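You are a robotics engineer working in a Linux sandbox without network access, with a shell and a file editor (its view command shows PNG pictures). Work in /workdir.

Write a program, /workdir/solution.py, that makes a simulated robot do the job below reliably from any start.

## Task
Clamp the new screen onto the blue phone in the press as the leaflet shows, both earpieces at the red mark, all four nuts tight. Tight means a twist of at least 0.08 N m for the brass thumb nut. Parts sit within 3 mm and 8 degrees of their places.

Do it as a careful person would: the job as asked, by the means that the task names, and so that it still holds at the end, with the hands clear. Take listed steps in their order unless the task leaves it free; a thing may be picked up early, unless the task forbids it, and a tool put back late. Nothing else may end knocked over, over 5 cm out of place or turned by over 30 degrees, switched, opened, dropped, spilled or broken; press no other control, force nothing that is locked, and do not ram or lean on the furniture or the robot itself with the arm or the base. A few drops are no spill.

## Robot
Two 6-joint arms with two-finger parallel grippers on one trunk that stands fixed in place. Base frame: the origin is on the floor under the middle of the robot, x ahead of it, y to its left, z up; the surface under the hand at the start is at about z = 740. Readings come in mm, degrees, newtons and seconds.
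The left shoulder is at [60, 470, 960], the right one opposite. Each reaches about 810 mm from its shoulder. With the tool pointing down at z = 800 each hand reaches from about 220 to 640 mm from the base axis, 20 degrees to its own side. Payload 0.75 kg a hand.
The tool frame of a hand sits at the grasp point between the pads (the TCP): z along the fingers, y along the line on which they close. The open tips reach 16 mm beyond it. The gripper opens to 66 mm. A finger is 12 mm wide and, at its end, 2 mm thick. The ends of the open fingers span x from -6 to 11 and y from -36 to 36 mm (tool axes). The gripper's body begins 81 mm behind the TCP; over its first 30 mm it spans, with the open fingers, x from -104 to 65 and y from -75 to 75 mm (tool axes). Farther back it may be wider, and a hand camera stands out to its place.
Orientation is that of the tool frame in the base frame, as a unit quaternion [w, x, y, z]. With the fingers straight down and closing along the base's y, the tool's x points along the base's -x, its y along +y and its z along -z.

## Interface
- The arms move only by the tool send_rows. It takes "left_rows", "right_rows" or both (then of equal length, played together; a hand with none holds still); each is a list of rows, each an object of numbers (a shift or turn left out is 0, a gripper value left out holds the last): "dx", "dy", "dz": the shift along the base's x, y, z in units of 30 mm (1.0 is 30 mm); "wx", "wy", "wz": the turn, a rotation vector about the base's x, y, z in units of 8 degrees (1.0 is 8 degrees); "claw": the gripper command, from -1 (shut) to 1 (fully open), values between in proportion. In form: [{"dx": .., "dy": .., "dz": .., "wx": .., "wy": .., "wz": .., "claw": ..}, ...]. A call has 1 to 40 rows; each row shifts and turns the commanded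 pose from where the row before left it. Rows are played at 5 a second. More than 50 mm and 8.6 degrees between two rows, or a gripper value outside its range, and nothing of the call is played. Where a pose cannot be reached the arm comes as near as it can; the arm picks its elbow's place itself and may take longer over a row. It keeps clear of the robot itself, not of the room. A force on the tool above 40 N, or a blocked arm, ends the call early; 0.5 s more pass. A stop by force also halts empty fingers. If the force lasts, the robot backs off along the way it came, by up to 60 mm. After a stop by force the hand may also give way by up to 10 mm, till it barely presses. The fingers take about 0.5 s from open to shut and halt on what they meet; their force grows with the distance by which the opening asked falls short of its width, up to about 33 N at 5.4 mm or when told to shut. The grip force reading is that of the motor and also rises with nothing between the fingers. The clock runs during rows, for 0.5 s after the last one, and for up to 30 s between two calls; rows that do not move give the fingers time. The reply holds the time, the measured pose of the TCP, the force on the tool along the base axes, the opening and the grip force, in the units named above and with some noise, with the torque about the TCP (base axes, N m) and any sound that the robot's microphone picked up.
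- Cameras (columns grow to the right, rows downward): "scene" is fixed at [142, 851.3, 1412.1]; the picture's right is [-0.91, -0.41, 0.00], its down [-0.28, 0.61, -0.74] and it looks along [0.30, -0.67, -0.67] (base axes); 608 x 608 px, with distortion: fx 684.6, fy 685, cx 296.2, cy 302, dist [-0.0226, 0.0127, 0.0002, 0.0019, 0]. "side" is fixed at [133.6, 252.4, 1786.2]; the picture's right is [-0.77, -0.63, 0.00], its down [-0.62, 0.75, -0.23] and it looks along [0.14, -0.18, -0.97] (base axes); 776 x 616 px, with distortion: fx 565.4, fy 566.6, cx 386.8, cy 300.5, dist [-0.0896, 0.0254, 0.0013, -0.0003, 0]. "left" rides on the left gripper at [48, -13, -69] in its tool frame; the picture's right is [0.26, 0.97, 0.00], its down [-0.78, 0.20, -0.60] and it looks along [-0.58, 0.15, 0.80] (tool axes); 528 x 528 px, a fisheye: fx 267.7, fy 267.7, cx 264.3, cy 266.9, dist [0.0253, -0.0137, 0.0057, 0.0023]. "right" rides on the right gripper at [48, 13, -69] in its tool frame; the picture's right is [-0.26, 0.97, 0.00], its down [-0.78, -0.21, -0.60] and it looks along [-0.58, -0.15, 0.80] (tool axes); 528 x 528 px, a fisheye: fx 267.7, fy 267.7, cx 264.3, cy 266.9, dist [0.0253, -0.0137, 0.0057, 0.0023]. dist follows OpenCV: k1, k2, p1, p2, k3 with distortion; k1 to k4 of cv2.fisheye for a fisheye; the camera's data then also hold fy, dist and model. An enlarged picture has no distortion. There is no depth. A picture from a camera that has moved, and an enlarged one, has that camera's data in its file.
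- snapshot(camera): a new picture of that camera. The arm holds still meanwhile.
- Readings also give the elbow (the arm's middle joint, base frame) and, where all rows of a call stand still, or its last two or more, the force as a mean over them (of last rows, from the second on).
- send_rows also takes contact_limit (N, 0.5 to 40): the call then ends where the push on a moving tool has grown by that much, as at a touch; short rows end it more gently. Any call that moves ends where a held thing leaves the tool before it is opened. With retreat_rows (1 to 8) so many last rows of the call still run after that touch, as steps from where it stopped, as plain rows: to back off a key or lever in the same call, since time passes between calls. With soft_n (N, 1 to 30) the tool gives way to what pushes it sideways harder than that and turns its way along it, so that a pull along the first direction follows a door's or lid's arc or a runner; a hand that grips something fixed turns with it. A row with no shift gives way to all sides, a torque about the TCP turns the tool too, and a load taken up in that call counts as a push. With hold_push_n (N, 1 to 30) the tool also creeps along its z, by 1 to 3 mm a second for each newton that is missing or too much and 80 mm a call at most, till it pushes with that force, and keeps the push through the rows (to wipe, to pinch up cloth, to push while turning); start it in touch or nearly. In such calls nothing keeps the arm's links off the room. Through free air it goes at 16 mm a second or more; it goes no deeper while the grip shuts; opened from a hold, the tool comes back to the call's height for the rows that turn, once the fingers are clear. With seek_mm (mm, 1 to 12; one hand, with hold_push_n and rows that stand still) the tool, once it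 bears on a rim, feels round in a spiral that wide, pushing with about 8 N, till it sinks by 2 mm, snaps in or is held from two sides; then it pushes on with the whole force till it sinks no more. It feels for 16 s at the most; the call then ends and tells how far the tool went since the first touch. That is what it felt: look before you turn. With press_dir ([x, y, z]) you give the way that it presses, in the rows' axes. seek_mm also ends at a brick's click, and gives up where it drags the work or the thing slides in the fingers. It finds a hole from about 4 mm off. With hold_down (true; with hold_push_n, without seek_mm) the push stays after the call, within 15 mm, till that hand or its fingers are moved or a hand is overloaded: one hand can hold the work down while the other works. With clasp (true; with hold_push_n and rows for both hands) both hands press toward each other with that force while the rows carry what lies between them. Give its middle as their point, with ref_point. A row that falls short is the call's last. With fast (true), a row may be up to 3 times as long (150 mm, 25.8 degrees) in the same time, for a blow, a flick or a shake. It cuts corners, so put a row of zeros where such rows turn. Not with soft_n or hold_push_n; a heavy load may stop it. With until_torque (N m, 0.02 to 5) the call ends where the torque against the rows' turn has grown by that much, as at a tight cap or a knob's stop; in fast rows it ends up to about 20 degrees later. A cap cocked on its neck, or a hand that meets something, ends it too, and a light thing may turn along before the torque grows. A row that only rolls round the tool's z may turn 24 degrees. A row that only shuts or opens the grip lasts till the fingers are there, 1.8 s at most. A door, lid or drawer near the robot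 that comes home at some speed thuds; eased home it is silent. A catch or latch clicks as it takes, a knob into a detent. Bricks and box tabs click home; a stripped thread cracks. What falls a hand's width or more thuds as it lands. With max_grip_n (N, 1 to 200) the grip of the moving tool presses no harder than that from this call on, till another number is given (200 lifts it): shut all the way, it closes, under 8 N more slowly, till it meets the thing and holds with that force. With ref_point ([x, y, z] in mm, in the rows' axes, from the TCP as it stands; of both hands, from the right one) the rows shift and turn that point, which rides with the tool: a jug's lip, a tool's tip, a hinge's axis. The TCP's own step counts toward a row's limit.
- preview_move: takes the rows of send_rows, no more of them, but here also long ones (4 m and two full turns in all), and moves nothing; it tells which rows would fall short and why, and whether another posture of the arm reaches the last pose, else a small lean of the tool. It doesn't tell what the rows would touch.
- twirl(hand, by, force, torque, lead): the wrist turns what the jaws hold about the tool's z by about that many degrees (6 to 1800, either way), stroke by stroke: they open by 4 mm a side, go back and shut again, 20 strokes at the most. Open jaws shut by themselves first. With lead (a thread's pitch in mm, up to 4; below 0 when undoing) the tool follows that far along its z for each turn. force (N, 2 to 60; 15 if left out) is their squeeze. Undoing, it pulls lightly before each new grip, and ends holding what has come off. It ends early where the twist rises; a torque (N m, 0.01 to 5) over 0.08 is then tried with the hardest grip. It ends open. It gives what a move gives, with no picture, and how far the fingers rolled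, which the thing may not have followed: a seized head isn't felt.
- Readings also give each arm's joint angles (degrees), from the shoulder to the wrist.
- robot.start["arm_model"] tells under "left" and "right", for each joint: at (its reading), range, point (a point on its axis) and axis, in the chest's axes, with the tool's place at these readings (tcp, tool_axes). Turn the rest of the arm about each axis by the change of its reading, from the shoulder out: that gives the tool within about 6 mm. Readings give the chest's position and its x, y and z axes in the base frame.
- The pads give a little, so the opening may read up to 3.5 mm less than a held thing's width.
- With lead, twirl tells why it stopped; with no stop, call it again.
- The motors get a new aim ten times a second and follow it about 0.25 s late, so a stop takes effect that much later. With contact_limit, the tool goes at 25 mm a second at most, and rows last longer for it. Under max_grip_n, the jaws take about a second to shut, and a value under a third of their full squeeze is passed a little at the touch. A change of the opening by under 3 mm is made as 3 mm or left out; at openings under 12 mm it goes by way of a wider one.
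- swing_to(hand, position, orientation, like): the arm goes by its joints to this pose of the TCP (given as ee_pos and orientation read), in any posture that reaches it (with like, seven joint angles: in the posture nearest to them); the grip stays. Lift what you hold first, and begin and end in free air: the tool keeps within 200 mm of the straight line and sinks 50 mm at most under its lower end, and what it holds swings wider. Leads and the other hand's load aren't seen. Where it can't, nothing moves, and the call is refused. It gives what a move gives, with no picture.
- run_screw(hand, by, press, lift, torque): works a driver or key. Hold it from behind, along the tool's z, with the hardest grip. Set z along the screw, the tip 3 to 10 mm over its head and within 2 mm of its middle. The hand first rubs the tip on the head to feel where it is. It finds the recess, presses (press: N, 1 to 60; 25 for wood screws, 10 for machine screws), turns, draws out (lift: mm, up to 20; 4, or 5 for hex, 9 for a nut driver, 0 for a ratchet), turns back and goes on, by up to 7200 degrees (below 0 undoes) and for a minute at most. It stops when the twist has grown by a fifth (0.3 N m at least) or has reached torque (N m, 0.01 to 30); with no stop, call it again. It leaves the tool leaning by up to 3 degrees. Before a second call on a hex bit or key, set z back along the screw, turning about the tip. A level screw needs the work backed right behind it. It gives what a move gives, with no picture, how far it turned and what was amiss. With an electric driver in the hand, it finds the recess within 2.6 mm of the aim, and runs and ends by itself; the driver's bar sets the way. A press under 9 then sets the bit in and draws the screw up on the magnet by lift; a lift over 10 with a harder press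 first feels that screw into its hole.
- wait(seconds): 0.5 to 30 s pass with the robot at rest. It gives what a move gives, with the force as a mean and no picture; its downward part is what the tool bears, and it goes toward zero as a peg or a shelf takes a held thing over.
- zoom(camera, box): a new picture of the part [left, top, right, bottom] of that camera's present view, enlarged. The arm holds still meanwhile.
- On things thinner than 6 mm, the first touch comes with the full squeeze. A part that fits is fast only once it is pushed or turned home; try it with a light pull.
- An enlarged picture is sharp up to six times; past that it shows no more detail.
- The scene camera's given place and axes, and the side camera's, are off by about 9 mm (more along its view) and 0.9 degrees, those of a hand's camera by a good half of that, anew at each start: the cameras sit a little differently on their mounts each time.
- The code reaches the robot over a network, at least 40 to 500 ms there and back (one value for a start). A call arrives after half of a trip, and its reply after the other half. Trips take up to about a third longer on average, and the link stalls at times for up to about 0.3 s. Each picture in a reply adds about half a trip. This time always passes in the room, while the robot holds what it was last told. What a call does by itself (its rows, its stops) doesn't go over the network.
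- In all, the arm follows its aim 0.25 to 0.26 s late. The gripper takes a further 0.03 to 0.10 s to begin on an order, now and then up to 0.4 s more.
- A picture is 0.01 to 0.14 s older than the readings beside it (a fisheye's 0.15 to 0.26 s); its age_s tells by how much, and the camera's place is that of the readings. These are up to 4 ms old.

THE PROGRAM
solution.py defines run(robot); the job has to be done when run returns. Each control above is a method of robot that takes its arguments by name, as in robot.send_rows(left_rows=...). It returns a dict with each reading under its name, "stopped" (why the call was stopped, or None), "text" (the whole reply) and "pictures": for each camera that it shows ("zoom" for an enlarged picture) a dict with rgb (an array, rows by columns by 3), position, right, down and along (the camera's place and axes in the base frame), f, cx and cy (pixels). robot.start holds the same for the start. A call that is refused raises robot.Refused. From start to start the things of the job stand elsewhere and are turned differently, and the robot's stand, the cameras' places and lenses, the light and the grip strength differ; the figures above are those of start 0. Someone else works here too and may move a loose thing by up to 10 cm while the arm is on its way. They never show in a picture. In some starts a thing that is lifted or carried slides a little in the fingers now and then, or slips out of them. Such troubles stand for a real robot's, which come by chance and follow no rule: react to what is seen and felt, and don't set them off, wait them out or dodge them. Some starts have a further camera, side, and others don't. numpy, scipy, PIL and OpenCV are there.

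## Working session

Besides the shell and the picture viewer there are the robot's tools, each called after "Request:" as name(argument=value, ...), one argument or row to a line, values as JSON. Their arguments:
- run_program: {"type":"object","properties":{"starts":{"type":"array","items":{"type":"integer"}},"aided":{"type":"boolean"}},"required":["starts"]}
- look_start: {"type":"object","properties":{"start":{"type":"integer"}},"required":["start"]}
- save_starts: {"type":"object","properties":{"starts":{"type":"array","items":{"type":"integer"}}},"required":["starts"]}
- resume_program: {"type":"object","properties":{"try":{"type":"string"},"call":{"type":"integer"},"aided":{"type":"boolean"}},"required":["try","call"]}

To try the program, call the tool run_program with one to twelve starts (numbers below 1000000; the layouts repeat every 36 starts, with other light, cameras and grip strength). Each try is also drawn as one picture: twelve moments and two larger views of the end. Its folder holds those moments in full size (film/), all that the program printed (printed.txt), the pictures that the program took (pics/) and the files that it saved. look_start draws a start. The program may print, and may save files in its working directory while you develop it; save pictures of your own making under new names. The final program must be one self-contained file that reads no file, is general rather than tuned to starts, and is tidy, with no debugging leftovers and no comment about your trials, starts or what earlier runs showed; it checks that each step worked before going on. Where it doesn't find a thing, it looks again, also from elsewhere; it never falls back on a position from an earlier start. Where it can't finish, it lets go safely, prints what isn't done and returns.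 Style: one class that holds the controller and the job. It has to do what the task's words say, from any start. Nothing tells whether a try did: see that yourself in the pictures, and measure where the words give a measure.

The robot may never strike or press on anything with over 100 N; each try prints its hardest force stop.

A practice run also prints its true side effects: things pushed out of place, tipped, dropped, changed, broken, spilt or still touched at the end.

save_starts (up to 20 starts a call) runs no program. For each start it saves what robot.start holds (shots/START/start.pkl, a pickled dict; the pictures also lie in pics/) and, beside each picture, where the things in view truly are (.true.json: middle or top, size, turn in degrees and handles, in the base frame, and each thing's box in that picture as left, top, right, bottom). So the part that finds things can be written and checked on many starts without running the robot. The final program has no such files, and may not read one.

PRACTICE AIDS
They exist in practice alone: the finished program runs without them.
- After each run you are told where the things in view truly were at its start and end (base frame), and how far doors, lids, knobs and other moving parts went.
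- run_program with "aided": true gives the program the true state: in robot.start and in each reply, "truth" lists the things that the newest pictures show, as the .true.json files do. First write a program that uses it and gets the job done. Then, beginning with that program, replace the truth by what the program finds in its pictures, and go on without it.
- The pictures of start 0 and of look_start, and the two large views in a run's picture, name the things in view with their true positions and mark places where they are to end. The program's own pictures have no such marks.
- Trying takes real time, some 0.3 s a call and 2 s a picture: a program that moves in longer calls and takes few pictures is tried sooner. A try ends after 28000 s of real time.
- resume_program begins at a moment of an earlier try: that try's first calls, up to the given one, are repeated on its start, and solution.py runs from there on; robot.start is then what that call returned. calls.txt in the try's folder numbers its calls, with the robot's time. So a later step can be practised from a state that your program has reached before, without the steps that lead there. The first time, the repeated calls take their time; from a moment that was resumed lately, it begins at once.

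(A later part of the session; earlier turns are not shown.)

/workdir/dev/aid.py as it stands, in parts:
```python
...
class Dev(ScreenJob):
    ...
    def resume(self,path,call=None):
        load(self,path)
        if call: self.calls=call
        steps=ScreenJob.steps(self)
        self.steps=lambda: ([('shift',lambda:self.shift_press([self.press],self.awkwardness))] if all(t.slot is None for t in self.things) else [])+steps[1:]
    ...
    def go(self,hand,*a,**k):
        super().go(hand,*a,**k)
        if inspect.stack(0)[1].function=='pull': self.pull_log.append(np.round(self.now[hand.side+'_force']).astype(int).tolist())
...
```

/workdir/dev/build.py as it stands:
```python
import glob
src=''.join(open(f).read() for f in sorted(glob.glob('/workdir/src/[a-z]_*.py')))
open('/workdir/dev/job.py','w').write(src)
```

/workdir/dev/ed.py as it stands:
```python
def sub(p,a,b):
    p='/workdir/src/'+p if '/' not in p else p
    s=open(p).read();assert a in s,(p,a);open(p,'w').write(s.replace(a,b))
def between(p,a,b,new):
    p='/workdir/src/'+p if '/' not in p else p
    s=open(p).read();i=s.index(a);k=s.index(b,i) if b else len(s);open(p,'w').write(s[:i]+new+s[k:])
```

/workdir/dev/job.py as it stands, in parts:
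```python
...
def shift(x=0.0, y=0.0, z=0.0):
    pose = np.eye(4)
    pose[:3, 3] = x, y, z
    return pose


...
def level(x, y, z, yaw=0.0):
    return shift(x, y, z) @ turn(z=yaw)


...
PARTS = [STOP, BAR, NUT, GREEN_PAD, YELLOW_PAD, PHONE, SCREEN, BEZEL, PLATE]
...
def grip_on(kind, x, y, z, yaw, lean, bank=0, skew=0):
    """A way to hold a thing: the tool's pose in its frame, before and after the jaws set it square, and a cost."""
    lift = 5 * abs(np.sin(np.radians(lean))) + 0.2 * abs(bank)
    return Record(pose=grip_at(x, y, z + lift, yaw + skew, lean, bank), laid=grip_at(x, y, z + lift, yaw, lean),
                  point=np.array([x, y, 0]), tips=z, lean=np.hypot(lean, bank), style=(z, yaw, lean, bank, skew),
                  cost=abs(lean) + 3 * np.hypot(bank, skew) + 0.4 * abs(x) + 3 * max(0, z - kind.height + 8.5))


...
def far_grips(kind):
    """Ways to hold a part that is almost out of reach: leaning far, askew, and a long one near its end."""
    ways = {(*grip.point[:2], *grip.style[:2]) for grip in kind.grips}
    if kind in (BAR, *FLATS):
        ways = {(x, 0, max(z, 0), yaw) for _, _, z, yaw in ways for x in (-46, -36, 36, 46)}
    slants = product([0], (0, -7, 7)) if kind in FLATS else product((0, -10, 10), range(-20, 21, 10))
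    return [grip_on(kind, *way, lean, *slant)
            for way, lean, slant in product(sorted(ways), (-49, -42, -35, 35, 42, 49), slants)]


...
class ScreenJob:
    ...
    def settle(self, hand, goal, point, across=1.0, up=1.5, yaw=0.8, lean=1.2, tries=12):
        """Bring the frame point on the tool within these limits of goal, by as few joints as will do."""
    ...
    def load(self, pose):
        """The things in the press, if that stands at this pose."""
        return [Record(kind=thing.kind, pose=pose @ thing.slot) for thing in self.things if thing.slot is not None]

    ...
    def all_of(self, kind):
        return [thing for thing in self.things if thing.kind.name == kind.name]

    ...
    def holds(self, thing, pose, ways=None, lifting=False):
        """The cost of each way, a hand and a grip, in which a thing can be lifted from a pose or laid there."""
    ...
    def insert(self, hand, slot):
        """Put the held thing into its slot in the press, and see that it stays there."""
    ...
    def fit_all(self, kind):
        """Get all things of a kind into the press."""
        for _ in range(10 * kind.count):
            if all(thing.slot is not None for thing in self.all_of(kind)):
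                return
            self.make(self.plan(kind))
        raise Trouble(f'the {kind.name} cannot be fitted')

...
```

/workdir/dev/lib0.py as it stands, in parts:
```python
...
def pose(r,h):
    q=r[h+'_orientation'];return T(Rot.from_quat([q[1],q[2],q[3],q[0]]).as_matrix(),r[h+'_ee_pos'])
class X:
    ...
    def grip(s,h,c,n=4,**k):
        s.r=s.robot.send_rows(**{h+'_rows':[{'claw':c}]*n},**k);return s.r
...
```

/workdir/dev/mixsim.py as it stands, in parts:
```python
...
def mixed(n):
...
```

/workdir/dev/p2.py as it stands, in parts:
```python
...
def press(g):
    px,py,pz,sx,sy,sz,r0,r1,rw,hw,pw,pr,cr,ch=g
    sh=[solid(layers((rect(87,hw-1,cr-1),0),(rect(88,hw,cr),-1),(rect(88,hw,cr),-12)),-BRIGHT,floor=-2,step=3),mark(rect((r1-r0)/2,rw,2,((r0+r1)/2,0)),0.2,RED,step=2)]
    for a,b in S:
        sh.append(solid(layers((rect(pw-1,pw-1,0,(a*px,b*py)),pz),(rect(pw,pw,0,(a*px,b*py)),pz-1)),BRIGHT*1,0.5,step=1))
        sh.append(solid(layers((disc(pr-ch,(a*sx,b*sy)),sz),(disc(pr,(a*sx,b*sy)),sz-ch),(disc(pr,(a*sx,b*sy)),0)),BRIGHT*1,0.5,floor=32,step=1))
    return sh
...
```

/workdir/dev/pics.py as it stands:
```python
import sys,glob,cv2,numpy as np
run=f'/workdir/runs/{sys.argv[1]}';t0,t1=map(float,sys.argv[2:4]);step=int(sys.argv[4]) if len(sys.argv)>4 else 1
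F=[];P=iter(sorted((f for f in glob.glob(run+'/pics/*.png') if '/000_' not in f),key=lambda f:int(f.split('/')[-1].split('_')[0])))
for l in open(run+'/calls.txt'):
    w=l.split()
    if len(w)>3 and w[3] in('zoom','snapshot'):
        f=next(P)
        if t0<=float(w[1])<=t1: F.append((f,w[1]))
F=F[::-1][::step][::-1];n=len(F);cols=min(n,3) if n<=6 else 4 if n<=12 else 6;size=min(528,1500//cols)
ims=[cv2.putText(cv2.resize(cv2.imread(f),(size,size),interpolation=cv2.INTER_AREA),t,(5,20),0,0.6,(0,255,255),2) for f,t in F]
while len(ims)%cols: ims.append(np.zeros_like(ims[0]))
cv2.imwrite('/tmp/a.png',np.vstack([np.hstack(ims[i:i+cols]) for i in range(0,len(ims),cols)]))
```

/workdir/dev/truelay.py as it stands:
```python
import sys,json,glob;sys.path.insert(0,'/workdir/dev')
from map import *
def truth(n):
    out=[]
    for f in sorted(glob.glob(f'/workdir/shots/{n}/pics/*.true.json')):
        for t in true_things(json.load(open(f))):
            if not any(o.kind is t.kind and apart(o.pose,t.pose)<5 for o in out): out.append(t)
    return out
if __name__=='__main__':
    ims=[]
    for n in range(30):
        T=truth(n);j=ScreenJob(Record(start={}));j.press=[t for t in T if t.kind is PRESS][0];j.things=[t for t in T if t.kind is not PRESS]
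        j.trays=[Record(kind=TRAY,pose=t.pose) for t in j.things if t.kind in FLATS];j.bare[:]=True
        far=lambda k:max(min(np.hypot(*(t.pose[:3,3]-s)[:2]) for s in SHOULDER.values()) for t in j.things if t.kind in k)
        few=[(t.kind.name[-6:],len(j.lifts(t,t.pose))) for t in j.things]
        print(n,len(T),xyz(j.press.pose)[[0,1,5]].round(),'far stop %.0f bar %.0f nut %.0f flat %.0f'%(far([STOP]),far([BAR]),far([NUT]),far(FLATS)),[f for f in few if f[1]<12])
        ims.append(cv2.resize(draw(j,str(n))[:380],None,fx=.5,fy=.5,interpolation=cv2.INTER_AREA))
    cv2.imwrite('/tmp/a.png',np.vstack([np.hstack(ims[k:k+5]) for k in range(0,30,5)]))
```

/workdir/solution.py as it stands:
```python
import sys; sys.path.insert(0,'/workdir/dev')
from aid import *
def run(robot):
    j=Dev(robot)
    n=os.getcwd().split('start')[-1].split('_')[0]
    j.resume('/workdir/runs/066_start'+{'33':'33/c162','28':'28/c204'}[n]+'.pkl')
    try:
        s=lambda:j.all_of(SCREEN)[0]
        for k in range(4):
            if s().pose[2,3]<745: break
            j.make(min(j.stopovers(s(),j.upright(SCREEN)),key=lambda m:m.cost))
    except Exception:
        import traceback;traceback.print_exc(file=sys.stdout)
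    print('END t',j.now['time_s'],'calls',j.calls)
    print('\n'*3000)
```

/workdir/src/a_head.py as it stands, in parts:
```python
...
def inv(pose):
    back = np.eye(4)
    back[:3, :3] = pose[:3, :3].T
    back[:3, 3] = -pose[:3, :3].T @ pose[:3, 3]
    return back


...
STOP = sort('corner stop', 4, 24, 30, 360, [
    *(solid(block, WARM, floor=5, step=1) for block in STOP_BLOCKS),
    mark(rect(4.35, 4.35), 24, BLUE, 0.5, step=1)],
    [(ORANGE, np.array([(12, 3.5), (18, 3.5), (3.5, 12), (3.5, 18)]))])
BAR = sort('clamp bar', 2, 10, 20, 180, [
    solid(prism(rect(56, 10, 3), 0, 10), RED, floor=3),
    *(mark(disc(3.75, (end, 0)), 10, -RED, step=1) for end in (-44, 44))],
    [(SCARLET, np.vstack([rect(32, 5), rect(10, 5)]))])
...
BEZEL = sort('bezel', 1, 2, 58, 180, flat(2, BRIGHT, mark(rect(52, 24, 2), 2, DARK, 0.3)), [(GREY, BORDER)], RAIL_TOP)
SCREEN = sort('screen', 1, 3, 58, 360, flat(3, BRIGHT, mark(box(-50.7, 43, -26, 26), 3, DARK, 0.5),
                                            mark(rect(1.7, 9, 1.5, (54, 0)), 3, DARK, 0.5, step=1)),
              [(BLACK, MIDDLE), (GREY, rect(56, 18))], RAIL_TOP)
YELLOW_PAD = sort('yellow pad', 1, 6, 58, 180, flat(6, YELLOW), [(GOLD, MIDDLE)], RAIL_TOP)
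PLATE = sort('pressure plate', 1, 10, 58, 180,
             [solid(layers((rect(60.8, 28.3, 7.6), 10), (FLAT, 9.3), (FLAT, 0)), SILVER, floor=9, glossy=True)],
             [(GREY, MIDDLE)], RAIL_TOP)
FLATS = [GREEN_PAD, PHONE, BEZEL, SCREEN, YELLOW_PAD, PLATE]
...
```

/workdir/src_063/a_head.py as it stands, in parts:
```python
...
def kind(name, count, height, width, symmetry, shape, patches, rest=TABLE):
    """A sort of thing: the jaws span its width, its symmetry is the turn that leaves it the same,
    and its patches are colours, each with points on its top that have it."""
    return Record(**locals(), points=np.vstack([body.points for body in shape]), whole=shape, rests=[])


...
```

Request:
resume_program(
  try="066_start33",
  call=162,
)

```text
start 33: the program ran to its end; ended at 419 s after 42 calls; force stops 0; side effects: none; picture: runs/067_start33/film.png
truly, at the start (base frame, mm): screen press middle [514.0, 150.0, 772.0], turned -90.0 degrees; orange corner stop middle [660.0, 232.0, 752.0], turned 8.0 degrees; orange corner stop middle [382.0, 423.0, 752.0], turned 42.0 degrees; orange corner stop middle [348.0, 319.0, 752.0], turned -130.0 degrees; orange corner stop middle [348.0, 488.0, 752.0], turned 123.0 degrees; green rubber pad middle [546.0, 490.0, 754.0], turned -85.0 degrees; open blue phone middle [553.0, 404.0, 757.0], turned -85.0 degrees; white screen bezel middle [561.0, 319.0, 754.0], turned -85.0 degrees; new phone screen middle [609.0, 1.0, 754.0], turned -87.0 degrees; yellow rubber pad middle [613.0, -85.0, 756.0], turned -87.0 degrees; pressure plate middle [617.0, -171.0, 758.0], turned -87.0 degrees; red clamp bar middle [366.0, 33.0, 745.0], turned 92.0 degrees; red clamp bar middle [366.0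, -196.0, 745.0], turned -120.0 degrees; brass thumb nut middle [496.0, -10.0, 747.0], turned 75.0 degrees; brass thumb nut middle [422.0, 1.0, 747.0], turned 35.0 degrees; brass thumb nut middle [407.0, -89.0, 747.0], turned 142.0 degrees
truly, at the end (base frame, mm): screen press middle [514.0, 150.0, 772.0], turned -90.0 degrees; orange corner stop middle [660.0, 232.0, 752.0], turned 8.0 degrees; orange corner stop middle [382.0, 423.0, 752.0], turned 42.0 degrees; orange corner stop middle [348.0, 319.0, 752.0], turned -130.0 degrees; orange corner stop middle [348.0, 488.0, 752.0], turned 123.0 degrees; green rubber pad middle [546.0, 490.0, 754.0], turned -85.0 degrees; open blue phone middle [553.0, 404.0, 757.0], turned -85.0 degrees; white screen bezel middle [561.0, 319.0, 754.0], turned -85.0 degrees; new phone screen middle [450.0, -43.0, 741.0], turned -90.0 degrees; yellow rubber pad middle [613.0, -85.0, 756.0], turned -87.0 degrees; pressure plate middle [617.0, -171.0, 758.0], turned -87.0 degrees; red clamp bar middle [492.0, -181.0, 745.0], turned 89.0 degrees; red clamp bar middle [366.0, -196.0, 745.0], turned -120.0 degrees; brass thumb nut middle [447.0, -197.0, 747.0], turned 74.0 degrees; brass thumb nut middle [416.0, -226.0, 747.0], turned 39.0 degrees; brass thumb nut middle [357.0, -124.0, 747.0], turned 142.0 degrees
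```

Request:
resume_program(
  try="066_start28",
  call=204,
)

```text
start 28: the program ran to its end; ended at 536 s after 51 calls; force stops 0; side effects: none; picture: runs/068_start28/film.png
truly, at the start (base frame, mm): screen press middle [549.0, 140.0, 772.0], turned -90.0 degrees; orange corner stop middle [312.0, 110.0, 752.0], turned -58.0 degrees; orange corner stop middle [430.0, 295.0, 752.0], turned -112.0 degrees; orange corner stop middle [358.0, 308.0, 752.0], turned 169.0 degrees; orange corner stop middle [422.0, 372.0, 752.0], turned -59.0 degrees; green rubber pad middle [563.0, 481.0, 754.0], turned -82.0 degrees; open blue phone middle [575.0, 396.0, 757.0], turned -82.0 degrees; white screen bezel middle [588.0, 311.0, 754.0], turned -82.0 degrees; new phone screen middle [628.0, -16.0, 754.0], turned -104.0 degrees; yellow rubber pad middle [607.0, -99.0, 756.0], turned -104.0 degrees; pressure plate middle [587.0, -183.0, 758.0], turned -104.0 degrees; red clamp bar middle [381.0, 159.0, 745.0], turned -76.0 degrees; red clamp bar middle [360.0, -126.0, 745.0], turned 178.0 degrees; brass thumb nut middle [454.0, -17.0, 747.0], turned 178.0 degrees; brass thumb nut middle [399.0, 42.0, 747.0], turned -172.0 degrees; brass thumb nut middle [412.0, -74.0, 747.0], turned 30.0 degrees
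truly, at the end (base frame, mm): screen press middle [549.0, 140.0, 772.0], turned -90.0 degrees; orange corner stop middle [361.0, 260.0, 752.0], turned -90.0 degrees; orange corner stop middle [430.0, 295.0, 752.0], turned -112.0 degrees; orange corner stop middle [358.0, 308.0, 752.0], turned 169.0 degrees; orange corner stop middle [422.0, 372.0, 752.0], turned -59.0 degrees; green rubber pad middle [563.0, 481.0, 754.0], turned -82.0 degrees; open blue phone middle [575.0, 396.0, 757.0], turned -82.0 degrees; white screen bezel middle [588.0, 311.0, 754.0], turned -82.0 degrees; new phone screen middle [456.0, -49.0, 741.0], turned 180.0 degrees; yellow rubber pad middle [602.0, -96.0, 756.0], turned -101.0 degrees; pressure plate middle [585.0, -181.0, 758.0], turned -101.0 degrees; red clamp bar middle [367.0, 373.0, 745.0], turned -60.0 degrees; red clamp bar middle [360.0, -126.0, 745.0], turned 178.0 degrees; brass thumb nut middle [455.0, -181.0, 747.0], turned 176.0 degrees; brass thumb nut middle [365.0, -168.0, 747.0], turned -173.0 degrees; brass thumb nut middle [410.0, -167.0, 747.0], turned 28.0 degrees
```

```bash
cd /workdir; for d in $(ls -dt runs/0* | head -2); do echo $d; grep -v "^ *$" $d/printed.txt | grep -v "SAVED\|sight\|forces\|^     " | cut -c1-170; echo; done
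```

```text
runs/068_start28
== t430 screen L tilt0 (0, 180, 42, 0, 0) DRAG cost 130 from [622. -12. 752. -13.] to [583.   4. -13.]
  [1] t447 locate screen 0.99/358 [ 0.1  0.1 -0.5  0.  -0.4  0.1]
   shut 57.3 11.3
   found screen [586.5   7.1 749.1] tilt 5  0.95 t483
== t483 screen L tilt5 (-6.5, 180, 35, 0, 0)  cost 188 from [586.   7. 749. -14.] to [450. -45. -90.]
  [2] t496 locate screen 0.99/358 [-1.6 -0.3  0.   0.1  0.   0.2]
   shut 58.4 12.8
  [3] t514 check_hold screen 0.95/318 [ 2.1 -1.5  0.3 -0.5 -0.1  0.1]
END t 535.6 calls 255

runs/067_start33
== t336 screen R tilt0 (0, 0, -49, 0, 0) DRAG cost 140 from [610.   3. 752.   3.] to [568.   3.   3.]
  [1] t347 locate screen 0.98/325 [-0.3  0.1 -1.4  0.1  0.   0. ]
   shut 57.3 11.7
   found screen [568.9   4.8 750.4] tilt 7  0.95 t381
== t381 screen R tilt7 (-6.5, 180, 42, 0, 0)  cost 191 from [569.   5. 750.   3.] to [450. -45.   0.]
  [2] t398 locate screen 0.99/358 [ 0.2 -0.8 -0.2 -0.3 -0.3  0.1]
   shut 57.3 12.1
  [3] t405 check_hold screen 0.96/318 [-0.2  0.9 -0.  -0.1 -0.1 -0.8]
END t 419.4 calls 204
```

```bash
cd /workdir; cat > /tmp/t6.py <<'E'
import sys,time;sys.path.insert(0,'/workdir/dev')
from mixsim import *
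j=mixed(23);s=max(j.all_of(STOP),key=lambda t:t.pose[0,3])
def G(zs,leans):
    ways={(*g.point[:2],z,g.style[1]) for g in STOP.grips for z in zs}
    return [grip_on(STOP,*w,l*sg,b,k) for w in sorted(ways) for l in leans for sg in(1,-1) for b in(0,-10,10) for k in range(-20,21,10)]
sets={'now':G([7],[35,42,49]),'z15':G([7,15],[35,42,49]),'z15l55':G([7,15],[35,42,49,55]),'z18l55':G([7,18],[35,42,49,55])}
for xy in((675,49),(690,80),(700,100),(710,130),(680,0),(660,-10)):
    if xy[1]<=0: j.things=[t for t in j.things if t.kind not in FLATS];j.trays=[]
    out=[]
    for name,g in sets.items():
        c=[]
        for yaw in range(0,360,30):
            s.pose=level(*xy,TABLE,yaw)@shift(-7,-7);c.append(len(j.holds(s,s.pose,product(j.hands,g),lifting=True)))
        out.append(f'{name} {np.mean(np.array(c)>0):.2f}/{np.median(c):.0f}')
    print(xy,round(min(np.hypot(*(np.array(xy)-sh[:2])) for sh in SHOULDER.values())),*out)
E
python3 /tmp/t6.py; cat runs/064_start311/printed.txt; python3 dev/pics.py 064_start311 150 400 1
```

```text
(675, 49) 745 now 0.00/0 z15 0.33/0 z15l55 0.33/0 z18l55 0.50/0
(690, 80) 741 now 0.17/0 z15 0.50/0 z15l55 0.50/0 z18l55 0.50/0
(700, 100) 739 now 0.17/0 z15 0.83/2 z15l55 1.00/2 z18l55 1.00/2
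(710, 130) 734 now 0.83/2 z15 1.00/7 z15l55 1.00/10 z18l55 1.00/12
(680, 0) 778 now 0.00/0 z15 0.00/0 z15l55 0.00/0 z18l55 0.00/0
(660, -10) 756 now 0.00/0 z15 0.00/0 z15l55 0.00/0 z18l55 0.00/0
the corner stop is not where it was; looking again
Stopped because there is no way to get the corner stop into the press. Not done: fitting the corner stops, fitting the green pad, fitting the phone, fitting the bezel, fitting the screen, fitting the yellow pad, fitting the pressure plate, fitting the clamp bars, fitting the thumb nuts, tightening the nuts, putting the press back.
```

View /tmp/a.png

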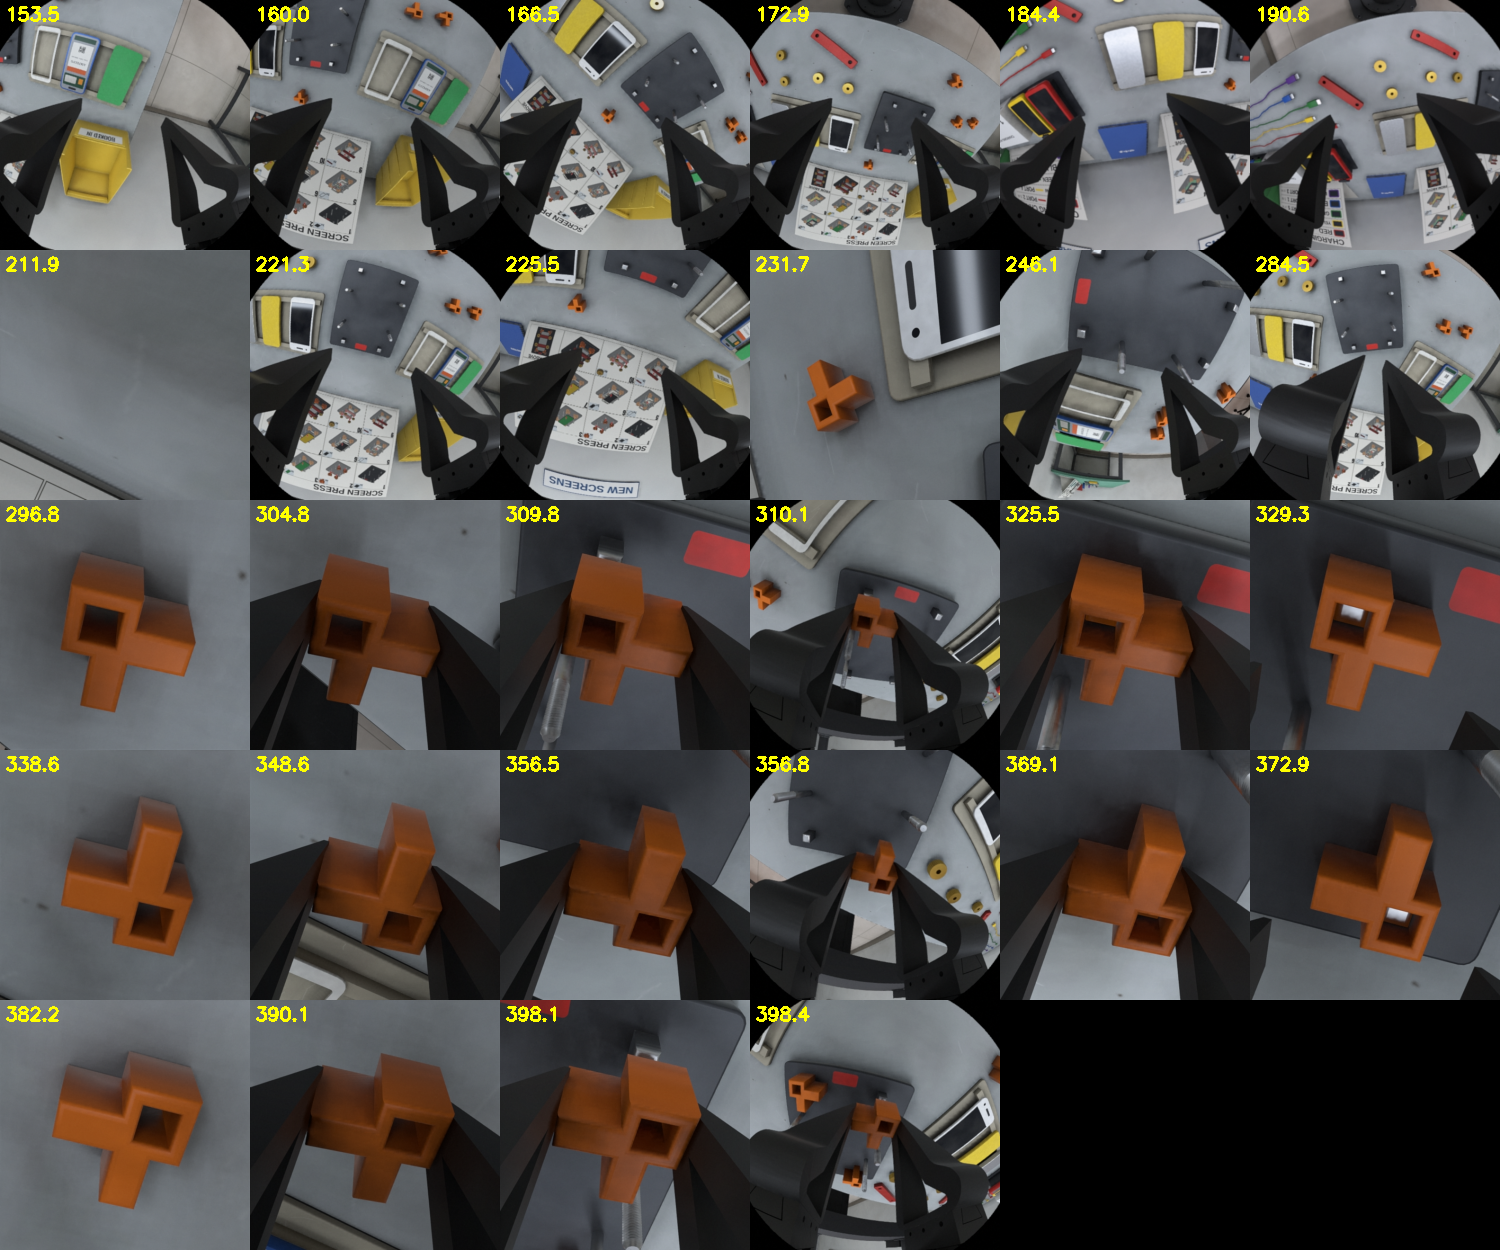

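```bash
cd /workdir; cat > /tmp/t6.py <<'E'
import sys,time;sys.path.insert(0,'/workdir/dev')
from mixsim import *
j=mixed(23);s=max(j.all_of(STOP),key=lambda t:t.pose[0,3]);j.press.pose=level(470,165,PRESS_TOP,-10)
def G(zs,leans,B=(0,-10,10),K=range(-20,21,10)):
    ways={(*g.point[:2],z,g.style[1]) for g in STOP.grips for z in zs}
    return [grip_on(STOP,*w,l*sg,b,k) for w in sorted(ways) for l in leans for sg in(1,-1) for b in B for k in K]
sets={'now':G([7],[35,42,49]),'z15':G([7,15],[35,42,49]),'z15l55':G([7,15],[35,42,49,55]),'b20':G([7,15],[35,42,49,55],(0,-10,10,-20,20)),'k30':G([7,15],[35,42,49,55],K=range(-30,31,10))}
for xy in((675,49),(690,80),(700,100),(710,130),(720,110),(670,20)):
    out=[]
    for name,g in sets.items():
        c=[]
        for yaw in range(0,360,20):
            s.pose=level(*xy,TABLE,yaw)@shift(-7,-7);c.append(len(j.holds(s,s.pose,product(j.hands,g),lifting=True)))
        out.append(f'{name} {np.mean(np.array(c)>0):.2f}/{np.median(c):.0f}')
    print(xy,round(min(np.hypot(*(np.array(xy)-sh[:2])) for sh in SHOULDER.values())),*out)
import json;print(pickle.load(open('/workdir/shots/23/start.pkl','rb'))['arm_model']['left'])
E
python3 /tmp/t6.py
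```

```text
(675, 49) 745 now 0.00/0 z15 0.44/0 z15l55 0.44/0 b20 0.50/1 k30 0.50/0
(690, 80) 741 now 0.28/0 z15 0.89/2 z15l55 0.89/2 b20 1.00/4 k30 1.00/4
(700, 100) 739 now 0.28/0 z15 0.83/2 z15l55 0.89/2 b20 1.00/7 k30 1.00/4
(710, 130) 734 now 0.89/2 z15 1.00/12 z15l55 1.00/14 b20 1.00/22 k30 1.00/17
(720, 110) 752 now 0.00/0 z15 0.00/0 z15l55 0.00/0 b20 0.00/0 k30 0.00/0
(670, 20) 758 now 0.00/0 z15 0.00/0 z15l55 0.00/0 b20 0.00/0 k30 0.00/0
{'at': [31.79, 8.08, 0.0, 84.23, -0.02, 88.95, 31.62], 'range': [[-175.0, 175.0], [-104.0, 70.0], [0.0, 0.0], [2.0, 178.0], [-175.0, 175.0], [-105.0, 126.0], [-175.0, 175.0]], 'point': [[60.0, 470.0, -48.0], [60.0, 470.0, 0.0], [60.0, 470.0, 0.0], [146.0, 416.7, 288.6], [315.8, 311.5, 280.6], [400.8, 258.8, 276.6], [398.8, 260.1, 171.8]], 'axis': [[0.0, 0.0, -1.0], [0.5268, 0.85, 0.0], [0.0, 0.0, 0.0], [0.5268, 0.85, 0.0], [-0.8493, 0.5263, 0.0403], [0.5268, 0.85, 0.0004], [0.0185, -0.0119, 0.9998]], 'slides': [False, False, False, False, False, False, False], 'tcp': [397.2, 261.2, 76.9], 'tool_axes': [[-0.9998, 0.0021, 0.0178], [0.0023, 0.9999, 0.0119], [-0.0177, 0.0119, -0.9998]]}
```

```bash
cd /workdir; PYTHONPATH=dev python3 - <<'E'
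from ed import *
sub('a_head.py','''    """Ways to hold a part that is almost out of reach: leaning far, askew, and a long one near its end."""
    ways = {(*grip.point[:2], *grip.style[:2]) for grip in kind.grips}
''','''    """Ways to hold a part that is almost out of reach: leaning far, askew, high up or near its end."""
    ways = {(*grip.point[:2], max(grip.tips, z), grip.style[1]) for grip in kind.grips for z in (0, kind.height - 9)}
''')
sub('a_head.py','''        ways = {(x, 0, max(z, 0), yaw) for _, _, z, yaw in ways for x in (-46, -36, 36, 46)}
''','''        ways = {(x, 0, z, yaw) for _, _, z, yaw in ways for x in (-46, -36, 36, 46)}
''')
E
python3 dev/build.py; python3 -c "
import sys;sys.path.insert(0,'dev')
from job import *
for k in PARTS: print(k.name,len(far_grips(k)),sorted({g.tips for g in far_grips(k)}))"; cat dev/dropflat.py; for r in 194 195 198 200; do grep -B1 "^== .*\(bezel\|screen\|yellow pad\) .*slot" runs/063_start$r/printed.txt | cut -c1-120; done
```

```text
corner stop 720 [7, 15]
clamp bar 720 [2]
thumb nut 2160 [3, 5]
green pad 288 [-6, 0]
yellow pad 288 [-3, 0]
phone 288 [-1, 0]
screen 288 [-6, 0]
bezel 288 [-6.5, 0]
pressure plate 288 [0.5, 1]
import sys; sys.path.insert(0,'/workdir/dev')
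from aid import *
class Drop(Dev):
    def insert(s,hand,slot):
        kind=hand.held.kind
        if kind in FLATS+[BAR] and s.drops[kind.name]<(2 if kind in(GREEN_PAD,PHONE,BAR) else 1):
            s.drops[kind.name]+=1;r=s.rng;goal=s.press.pose@slot;here=s.held_at(hand)
            for _ in range(100):
                if r.random()<0.6 and kind is not BAR:
                    side=r.choice([-1,1]);how='dip'
                    P=s.press.pose@shift(r.normal(0,1),-side*r.uniform(4,10),r.uniform(36,50))@turn(x=-side*r.uniform(0,12))@rotation(slot)
                else:
                    a=r.uniform(0.35,1);how='route %.2f'%a
                    P=level(*((1-a)*here[:2,3]+a*goal[:2,3]),PRESS_TOP+r.uniform(72,85),heading(goal)+(1-a)*wrap(heading(here)-heading(goal)))
                tool=P@inv(hand.hold)
                if s.reaches(hand,tool,2): break
            if how=='dip': s.travel(hand,shift(z=25)@tool);s.go(hand,tool,speed=8)
            else: s.travel(hand,tool)
            s.set_jaws(hand,WIDEST);print(f"== t{s.now['time_s']:.0f} DROP",kind.name,how,xyz(inv(s.press.pose)@P).round());s.set_jaws(hand,2);raise Trouble('dropped '+kind.name+' '+how)
        super().insert(hand,slot)
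def run(robot):
    j=Drop(robot);j.rng=np.random.default_rng(int(abs(robot.start['left_ee_pos'][0])*10));j.drops=Counter()
    try: j.work()
    except Exception:
        import traceback;traceback.print_exc(file=sys.stdout)
    print('END t',j.now['time_s'],'calls',j.calls,'cpu',round(time.process_time()))
    print('\n'*3000)
SAVED c443 t 997.6 call 443
== t998 bezel L tilt0 (-6.5, 180, 0, 0, 0) cost 14 from [560. 200. 752. 173.] slot [ 0.  0. 10.  0.]
--
SAVED c491 t 1127.7 call 491
== t1128 screen R tilt0 (0, 180, 0, 0, 0) cost 49 from [ 465. -315.  740.  120.] slot [ 0.  0. 12.  0.]
--
SAVED c525 t 1192.2 call 525
== t1192 yellow pad R tilt0 (-3.5, 180, -14, 0, 0) cost 48 from [ 609. -190.  752.  171.] slot [  0.   0.  15. 180.]
SAVED c434 t 919.7 call 434
== t920 bezel L tilt0 (-6.5, 0, 0, 0, 0) cost 14 from [518. 223. 752.   8.] slot [  0.   0.  10. 180.]
--
SAVED c463 t 972.3 call 463
== t972 screen R tilt0 (-6.5, 0, -28, 0, 0) cost 114 from [573. -79. 752.  -6.] slot [ 0.  0. 12.  0.]
--
SAVED c493 t 1048.9 call 493
== t1049 yellow pad R tilt0 (-3.5, 0, 0, 0, 0) cost 20 from [ 565. -165.  752.  173.] slot [  0.   0.  15. 180.]
--
SAVED c598 t 1238.7 call 598
== t1239 yellow pad R tilt0 (-3.5, 0, 0, 0, 0) cost 19 from [ 564. -167.  753.  174.] slot [  0.   0.  15. 180.]
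SAVED c494 t 1078.2 call 494
== t1078 bezel L tilt0 (-6.5, 0, 0, 0, 0) cost 14 from [560. 209. 752.   6.] slot [ 0.  0. 10.  0.]
--
SAVED c529 t 1138.2 call 529
== t1138 screen R tilt0 (-6.5, 0, -14, 0, 0) cost 50 from [ 564. -120.  752.    4.] slot [ 0.  0. 12.  0.]
--
SAVED c562 t 1196.9 call 562
== t1197 yellow pad R tilt0 (-3.5, 0, 0, 0, 0) cost 11 from [ 572. -206.  752.    4.] slot [  0.   0.  15. 180.]
SAVED c490 t 974.4 call 490
== t974 bezel L tilt0 (0, 180, 0, 0, 0) cost 62 from [480. 135. 740.  90.] slot [ 0.  0. 10.  0.]
--
SAVED c519 t 1027.1 call 519
== t1027 screen R tilt0 (-6.5, 180, 14, 0, 0) cost 67 from [ 626. -198.  752.   -5.] slot [ 0.  0. 12.  0.]
--
SAVED c561 t 1100.2 call 561
== t1100 yellow pad R tilt0 (-3.5, 180, 0, 0, 0) cost 19 from [ 619. -284.  752.  175.] slot [ 0.  0. 15.  0.]
```

```bash
cd /workdir; PYTHONPATH=dev python3 - <<'E'
from ed import *
between('a_head.py','    ways = {(*grip.point[:2], max(grip.tips, z)','    slants = ','''    ways = {(*grip.point[:2], *grip.style[:2]) for grip in kind.grips}
    if kind is STOP:
        ways |= {(x, y, 15, yaw) for x, y, _, yaw in ways}
    elif kind in (BAR, *FLATS):
        ways = {(x, 0, z, yaw) for _, _, z, yaw in ways for x in (-46, -36, 36, 46)}
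''')
E
python3 dev/build.py
cat > dev/endon.py <<'E'
import sys; sys.path.insert(0,'/workdir/dev')
from aid import *
class Drop(Dev):
    def lay_in(s,hand,slot):
        kind=hand.held.kind
        if kind is not PLATE and s.drops[kind.name]<1:
            s.drops[kind.name]+=1;rim=s.press.pose[2,3]+24-slot[2,3];along=s.rng.choice([-1,1])*s.rng.uniform(3,6)
            P=slot@shift(along,0,rim+1.5)
            s.go(hand,shift(z=10)@P@inv(hand.hold),P@inv(hand.hold),speed=5);s.settle(hand,P,hand.hold,0.5,1.5,0.5)
            print(f"== t{s.now['time_s']:.0f} ENDON",kind.name,round(along,1));return
        super().lay_in(hand,slot)
def run(robot):
    j=Drop(robot);n=os.getcwd().split('start')[-1].split('_')[0]
    j.resume('/workdir/runs/063_start'+{'198':'198/c494','200':'200/c490','194':'194/c443'}[n]+'.pkl')
    j.rng=np.random.default_rng(int(n));j.drops=Counter()
    try:
        for k in (BEZEL,SCREEN,YELLOW_PAD): j.fit_all(k)
    except Exception:
        import traceback;traceback.print_exc(file=sys.stdout)
    print('END t',j.now['time_s'],'calls',j.calls,'cpu',round(time.process_time()))
    print('\n'*3000)
E
cp dev/endon.py solution.py
```

```text
(no output)
```

Request:
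resume_program(
  try="063_start198",
  call=494,
)

```text
start 198: the program ran to its end; ended at 1483 s after 221 calls; force stops 0; side effects: none; picture: runs/069_start198/film.png
truly, at the start (base frame, mm): screen press middle [472.0, 50.0, 772.0], turned -78.0 degrees; orange corner stop middle [389.0, 334.0, 752.0], turned 124.0 degrees; orange corner stop middle [284.0, -70.0, 752.0], turned -53.0 degrees; orange corner stop middle [625.0, 75.0, 752.0], turned -44.0 degrees; orange corner stop middle [384.0, 269.0, 752.0], turned -28.0 degrees; green rubber pad middle [540.0, 379.0, 754.0], turned -85.0 degrees; open blue phone middle [548.0, 293.0, 757.0], turned -85.0 degrees; white screen bezel middle [556.0, 208.0, 754.0], turned -85.0 degrees; new phone screen middle [558.0, -121.0, 754.0], turned -86.0 degrees; yellow rubber pad middle [565.0, -207.0, 756.0], turned -86.0 degrees; pressure plate middle [571.0, -293.0, 758.0], turned -86.0 degrees; red clamp bar middle [341.0, -32.0, 745.0], turned -94.0 degrees; red clamp bar middle [321.0, -283.0, 745.0], turned 84.0 degrees; brass thumb nut middle [290.0, -164.0, 747.0], turned 169.0 degrees; brass thumb nut middle [411.0, -67.0, 747.0], turned -69.0 degrees; brass thumb nut middle [428.0, -205.0, 747.0], turned -4.0 degrees
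truly, at the end (base frame, mm): screen press middle [396.0, 1.0, 772.0], turned -82.0 degrees; orange corner stop middle [329.0, 23.0, 766.0], turned 99.0 degrees; orange corner stop middle [463.0, -20.0, 766.0], turned -82.0 degrees; orange corner stop middle [454.0, 40.0, 766.0], turned 7.0 degrees; orange corner stop middle [338.0, -38.0, 766.0], turned -173.0 degrees; green rubber pad middle [396.0, 1.0, 755.0], turned -82.0 degrees; open blue phone middle [396.0, 1.0, 761.0], turned -82.0 degrees; white screen bezel middle [396.0, 1.0, 765.0], turned -82.0 degrees; new phone screen middle [396.0, 1.0, 767.0], turned -82.0 degrees; yellow rubber pad middle [396.0, 2.0, 772.0], turned 98.0 degrees; pressure plate middle [571.0, -293.0, 758.0], turned -86.0 degrees; red clamp bar middle [386.0, -166.0, 745.0], turned -151.0 degrees; red clamp bar middle [321.0, -283.0, 745.0], turned 84.0 degrees; brass thumb nut middle [290.0, -164.0, 747.0], turned 169.0 degrees; brass thumb nut middle [385.0, -225.0, 747.0], turned -151.0 degrees; brass thumb nut middle [428.0, -205.0, 747.0], turned -4.0 degrees
```

```bash
cd /workdir; for d in $(ls -dt runs/0* | head -1); do echo $d; grep -v "^ *$" $d/printed.txt | grep -v "SAVED\|sight\|forces\|^     \|aim_at" | cut -c1-150; echo; done
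```

```text
runs/069_start198
== t1078 bezel L tilt0 (-6.5, 0, 0, 0, 0)  cost 14 from [560. 209. 752.   6.] slot [ 0.  0. 10.  0.]
  [1] t1088 locate bezel 0.98/318 [-0.1  0.2  0.4  0.2  0.  -0.2]
   shut 57.1 14.1
  [2] t1097 check_hold bezel 0.75/228 [ 0.7  0.3 -0.1  0.3 -0.1 -0. ]
  [3] t1104 check_hold bezel 0.97/293 [ 0.1 -0.   0.2 -0.2  0.2 -0. ]
== t1125 ENDON bezel -5.5
  [5] t1129 locate bezel 0.54/162 [-7.3  1.9  1.5  0.1 -0.1 -2. ]
the bezel is not in its place; looking again
   found bezel [394.3   2.  770.9] tilt 7  0.98 t1150
== t1150 bezel L tilt7 (0, 180, 0, 0, 0)  cost 73 from [394.   2. 771.   9.] slot [ 0.  0. 10.  0.]
  [6] t1163 locate bezel 0.98/315 [ 0.1  0.3 -0.1 -1.1 -1.1 -0.1]
   shut 57.1 13.7
  [7] t1185 check_hold bezel 0.90/275 [ 0.6 -1.6  0.1  0.9  0.4  0.1]
  [8] t1189 check_hold bezel 0.97/296 [-0.  -0.  -0.1 -0.2 -0.1  0.1]
  [10] t1204 check_hold bezel 0.93/283 [ 0.  -0.   0.1 -0.3 -1.2  0.1]
  [11] t1209 locate bezel 0.86/258 [ 0.2  0.9 -0.2 -0.1 -0.1  0.2]
== t1209 screen R tilt0 (-6.5, 0, -14, 0, 0)  cost 50 from [ 564. -120.  752.    4.] slot [ 0.  0. 12.  0.]
  [12] t1226 locate screen 1.00/351 [-1.1  1.4  0.  -0.1 -0.1  0.1]
   shut 57.1 13.5
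  [13] t1240 check_hold screen 0.94/308 [ 0.4  0.7  0.1 -0.3 -0.2  0.1]
  [14] t1247 check_hold screen 0.99/325 [-0.   0.  -0.  -0.1 -0.  -0. ]
== t1256 ENDON screen 3.3
  [16] t1261 locate screen 0.45/150 [-0.1  0.   3.2  0.  -0.5  0.6]
the screen is not in its place; looking again
   found screen [405.    3.4 771. ] tilt 5  0.95 t1290
== t1290 screen L tilt5 (0, 0, 0, 0, 0)  cost 55 from [405.   3. 771.   8.] slot [ 0.  0. 12.  0.]
  [17] t1298 locate screen 0.96/344 [ 0.3 -0.  -0.  -0.1 -0.1 -0.1]
   shut 57.1 13.9
  [18] t1308 check_hold screen 0.98/333 [-0.7  0.1 -0.  -0.3 -0.1  0. ]
  [19] t1312 check_hold screen 1.00/337 [-0. -0. -0.  0. -0. -0.]
  [21] t1338 check_hold screen 1.00/339 [-0.   0.  -0.1  0.1 -0.  -0. ]
  [22] t1342 locate screen 1.00/336 [-0.8  0.  -1.   0.1 -0.2 -0. ]
== t1342 yellow pad R tilt0 (-3.5, 0, 0, 0, 0)  cost 12 from [ 572. -206.  752.    4.] slot [  0.   0.  15. 180.]
  [23] t1358 locate yellow 1.00/174 [-1.3  1.8  0.3 -0.1 -0.1  0.3]
   shut 55.8 14.0
  [24] t1367 check_hold yellow 0.85/127 [-0.5  0.5 -0.5  0.2 -1.2 -0.1]
  [25] t1376 check_hold yellow 0.82/123 [ 0.2  0.1 -0.2  1.9  1.1  0.2]
== t1394 ENDON yellow pad -5.4
  [27] t1399 locate yellow 0.73/124 [-4.1  1.  -0.5 -0.2  0.2 -1.3]
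the yellow pad is not in its place; looking again
   found yellow pad [404.5   2.  773.1] tilt 5  0.89 t1431
== t1431 yellow pad L tilt5 (0, 180, 0, 0, 0)  cost 36 from [404.   2. 773.   7.] slot [ 0.  0. 15.  0.]
  [28] t1443 locate yellow 1.00/171 [-0.1  0.3 -0.7 -0.9  0.2  0. ]
   shut 55.8 14.0
  [29] t1456 check_hold yellow 0.86/132 [ 0.6 -0.9 -1.1  0.3  0.9 -0. ]
  [30] t1460 check_hold yellow 0.89/136 [-0.1  0.2 -0.   0.6 -0.1 -0.4]
  [32] t1477 check_hold yellow 0.90/137 [-0.1 -0.1  0.   1.3 -0.3  0.1]
  [33] t1482 locate yellow 1.00/150 [-0.1  0.3 -1.2 -0.  -0.   0.3]
END t 1481.8 calls 715 cpu 27
```

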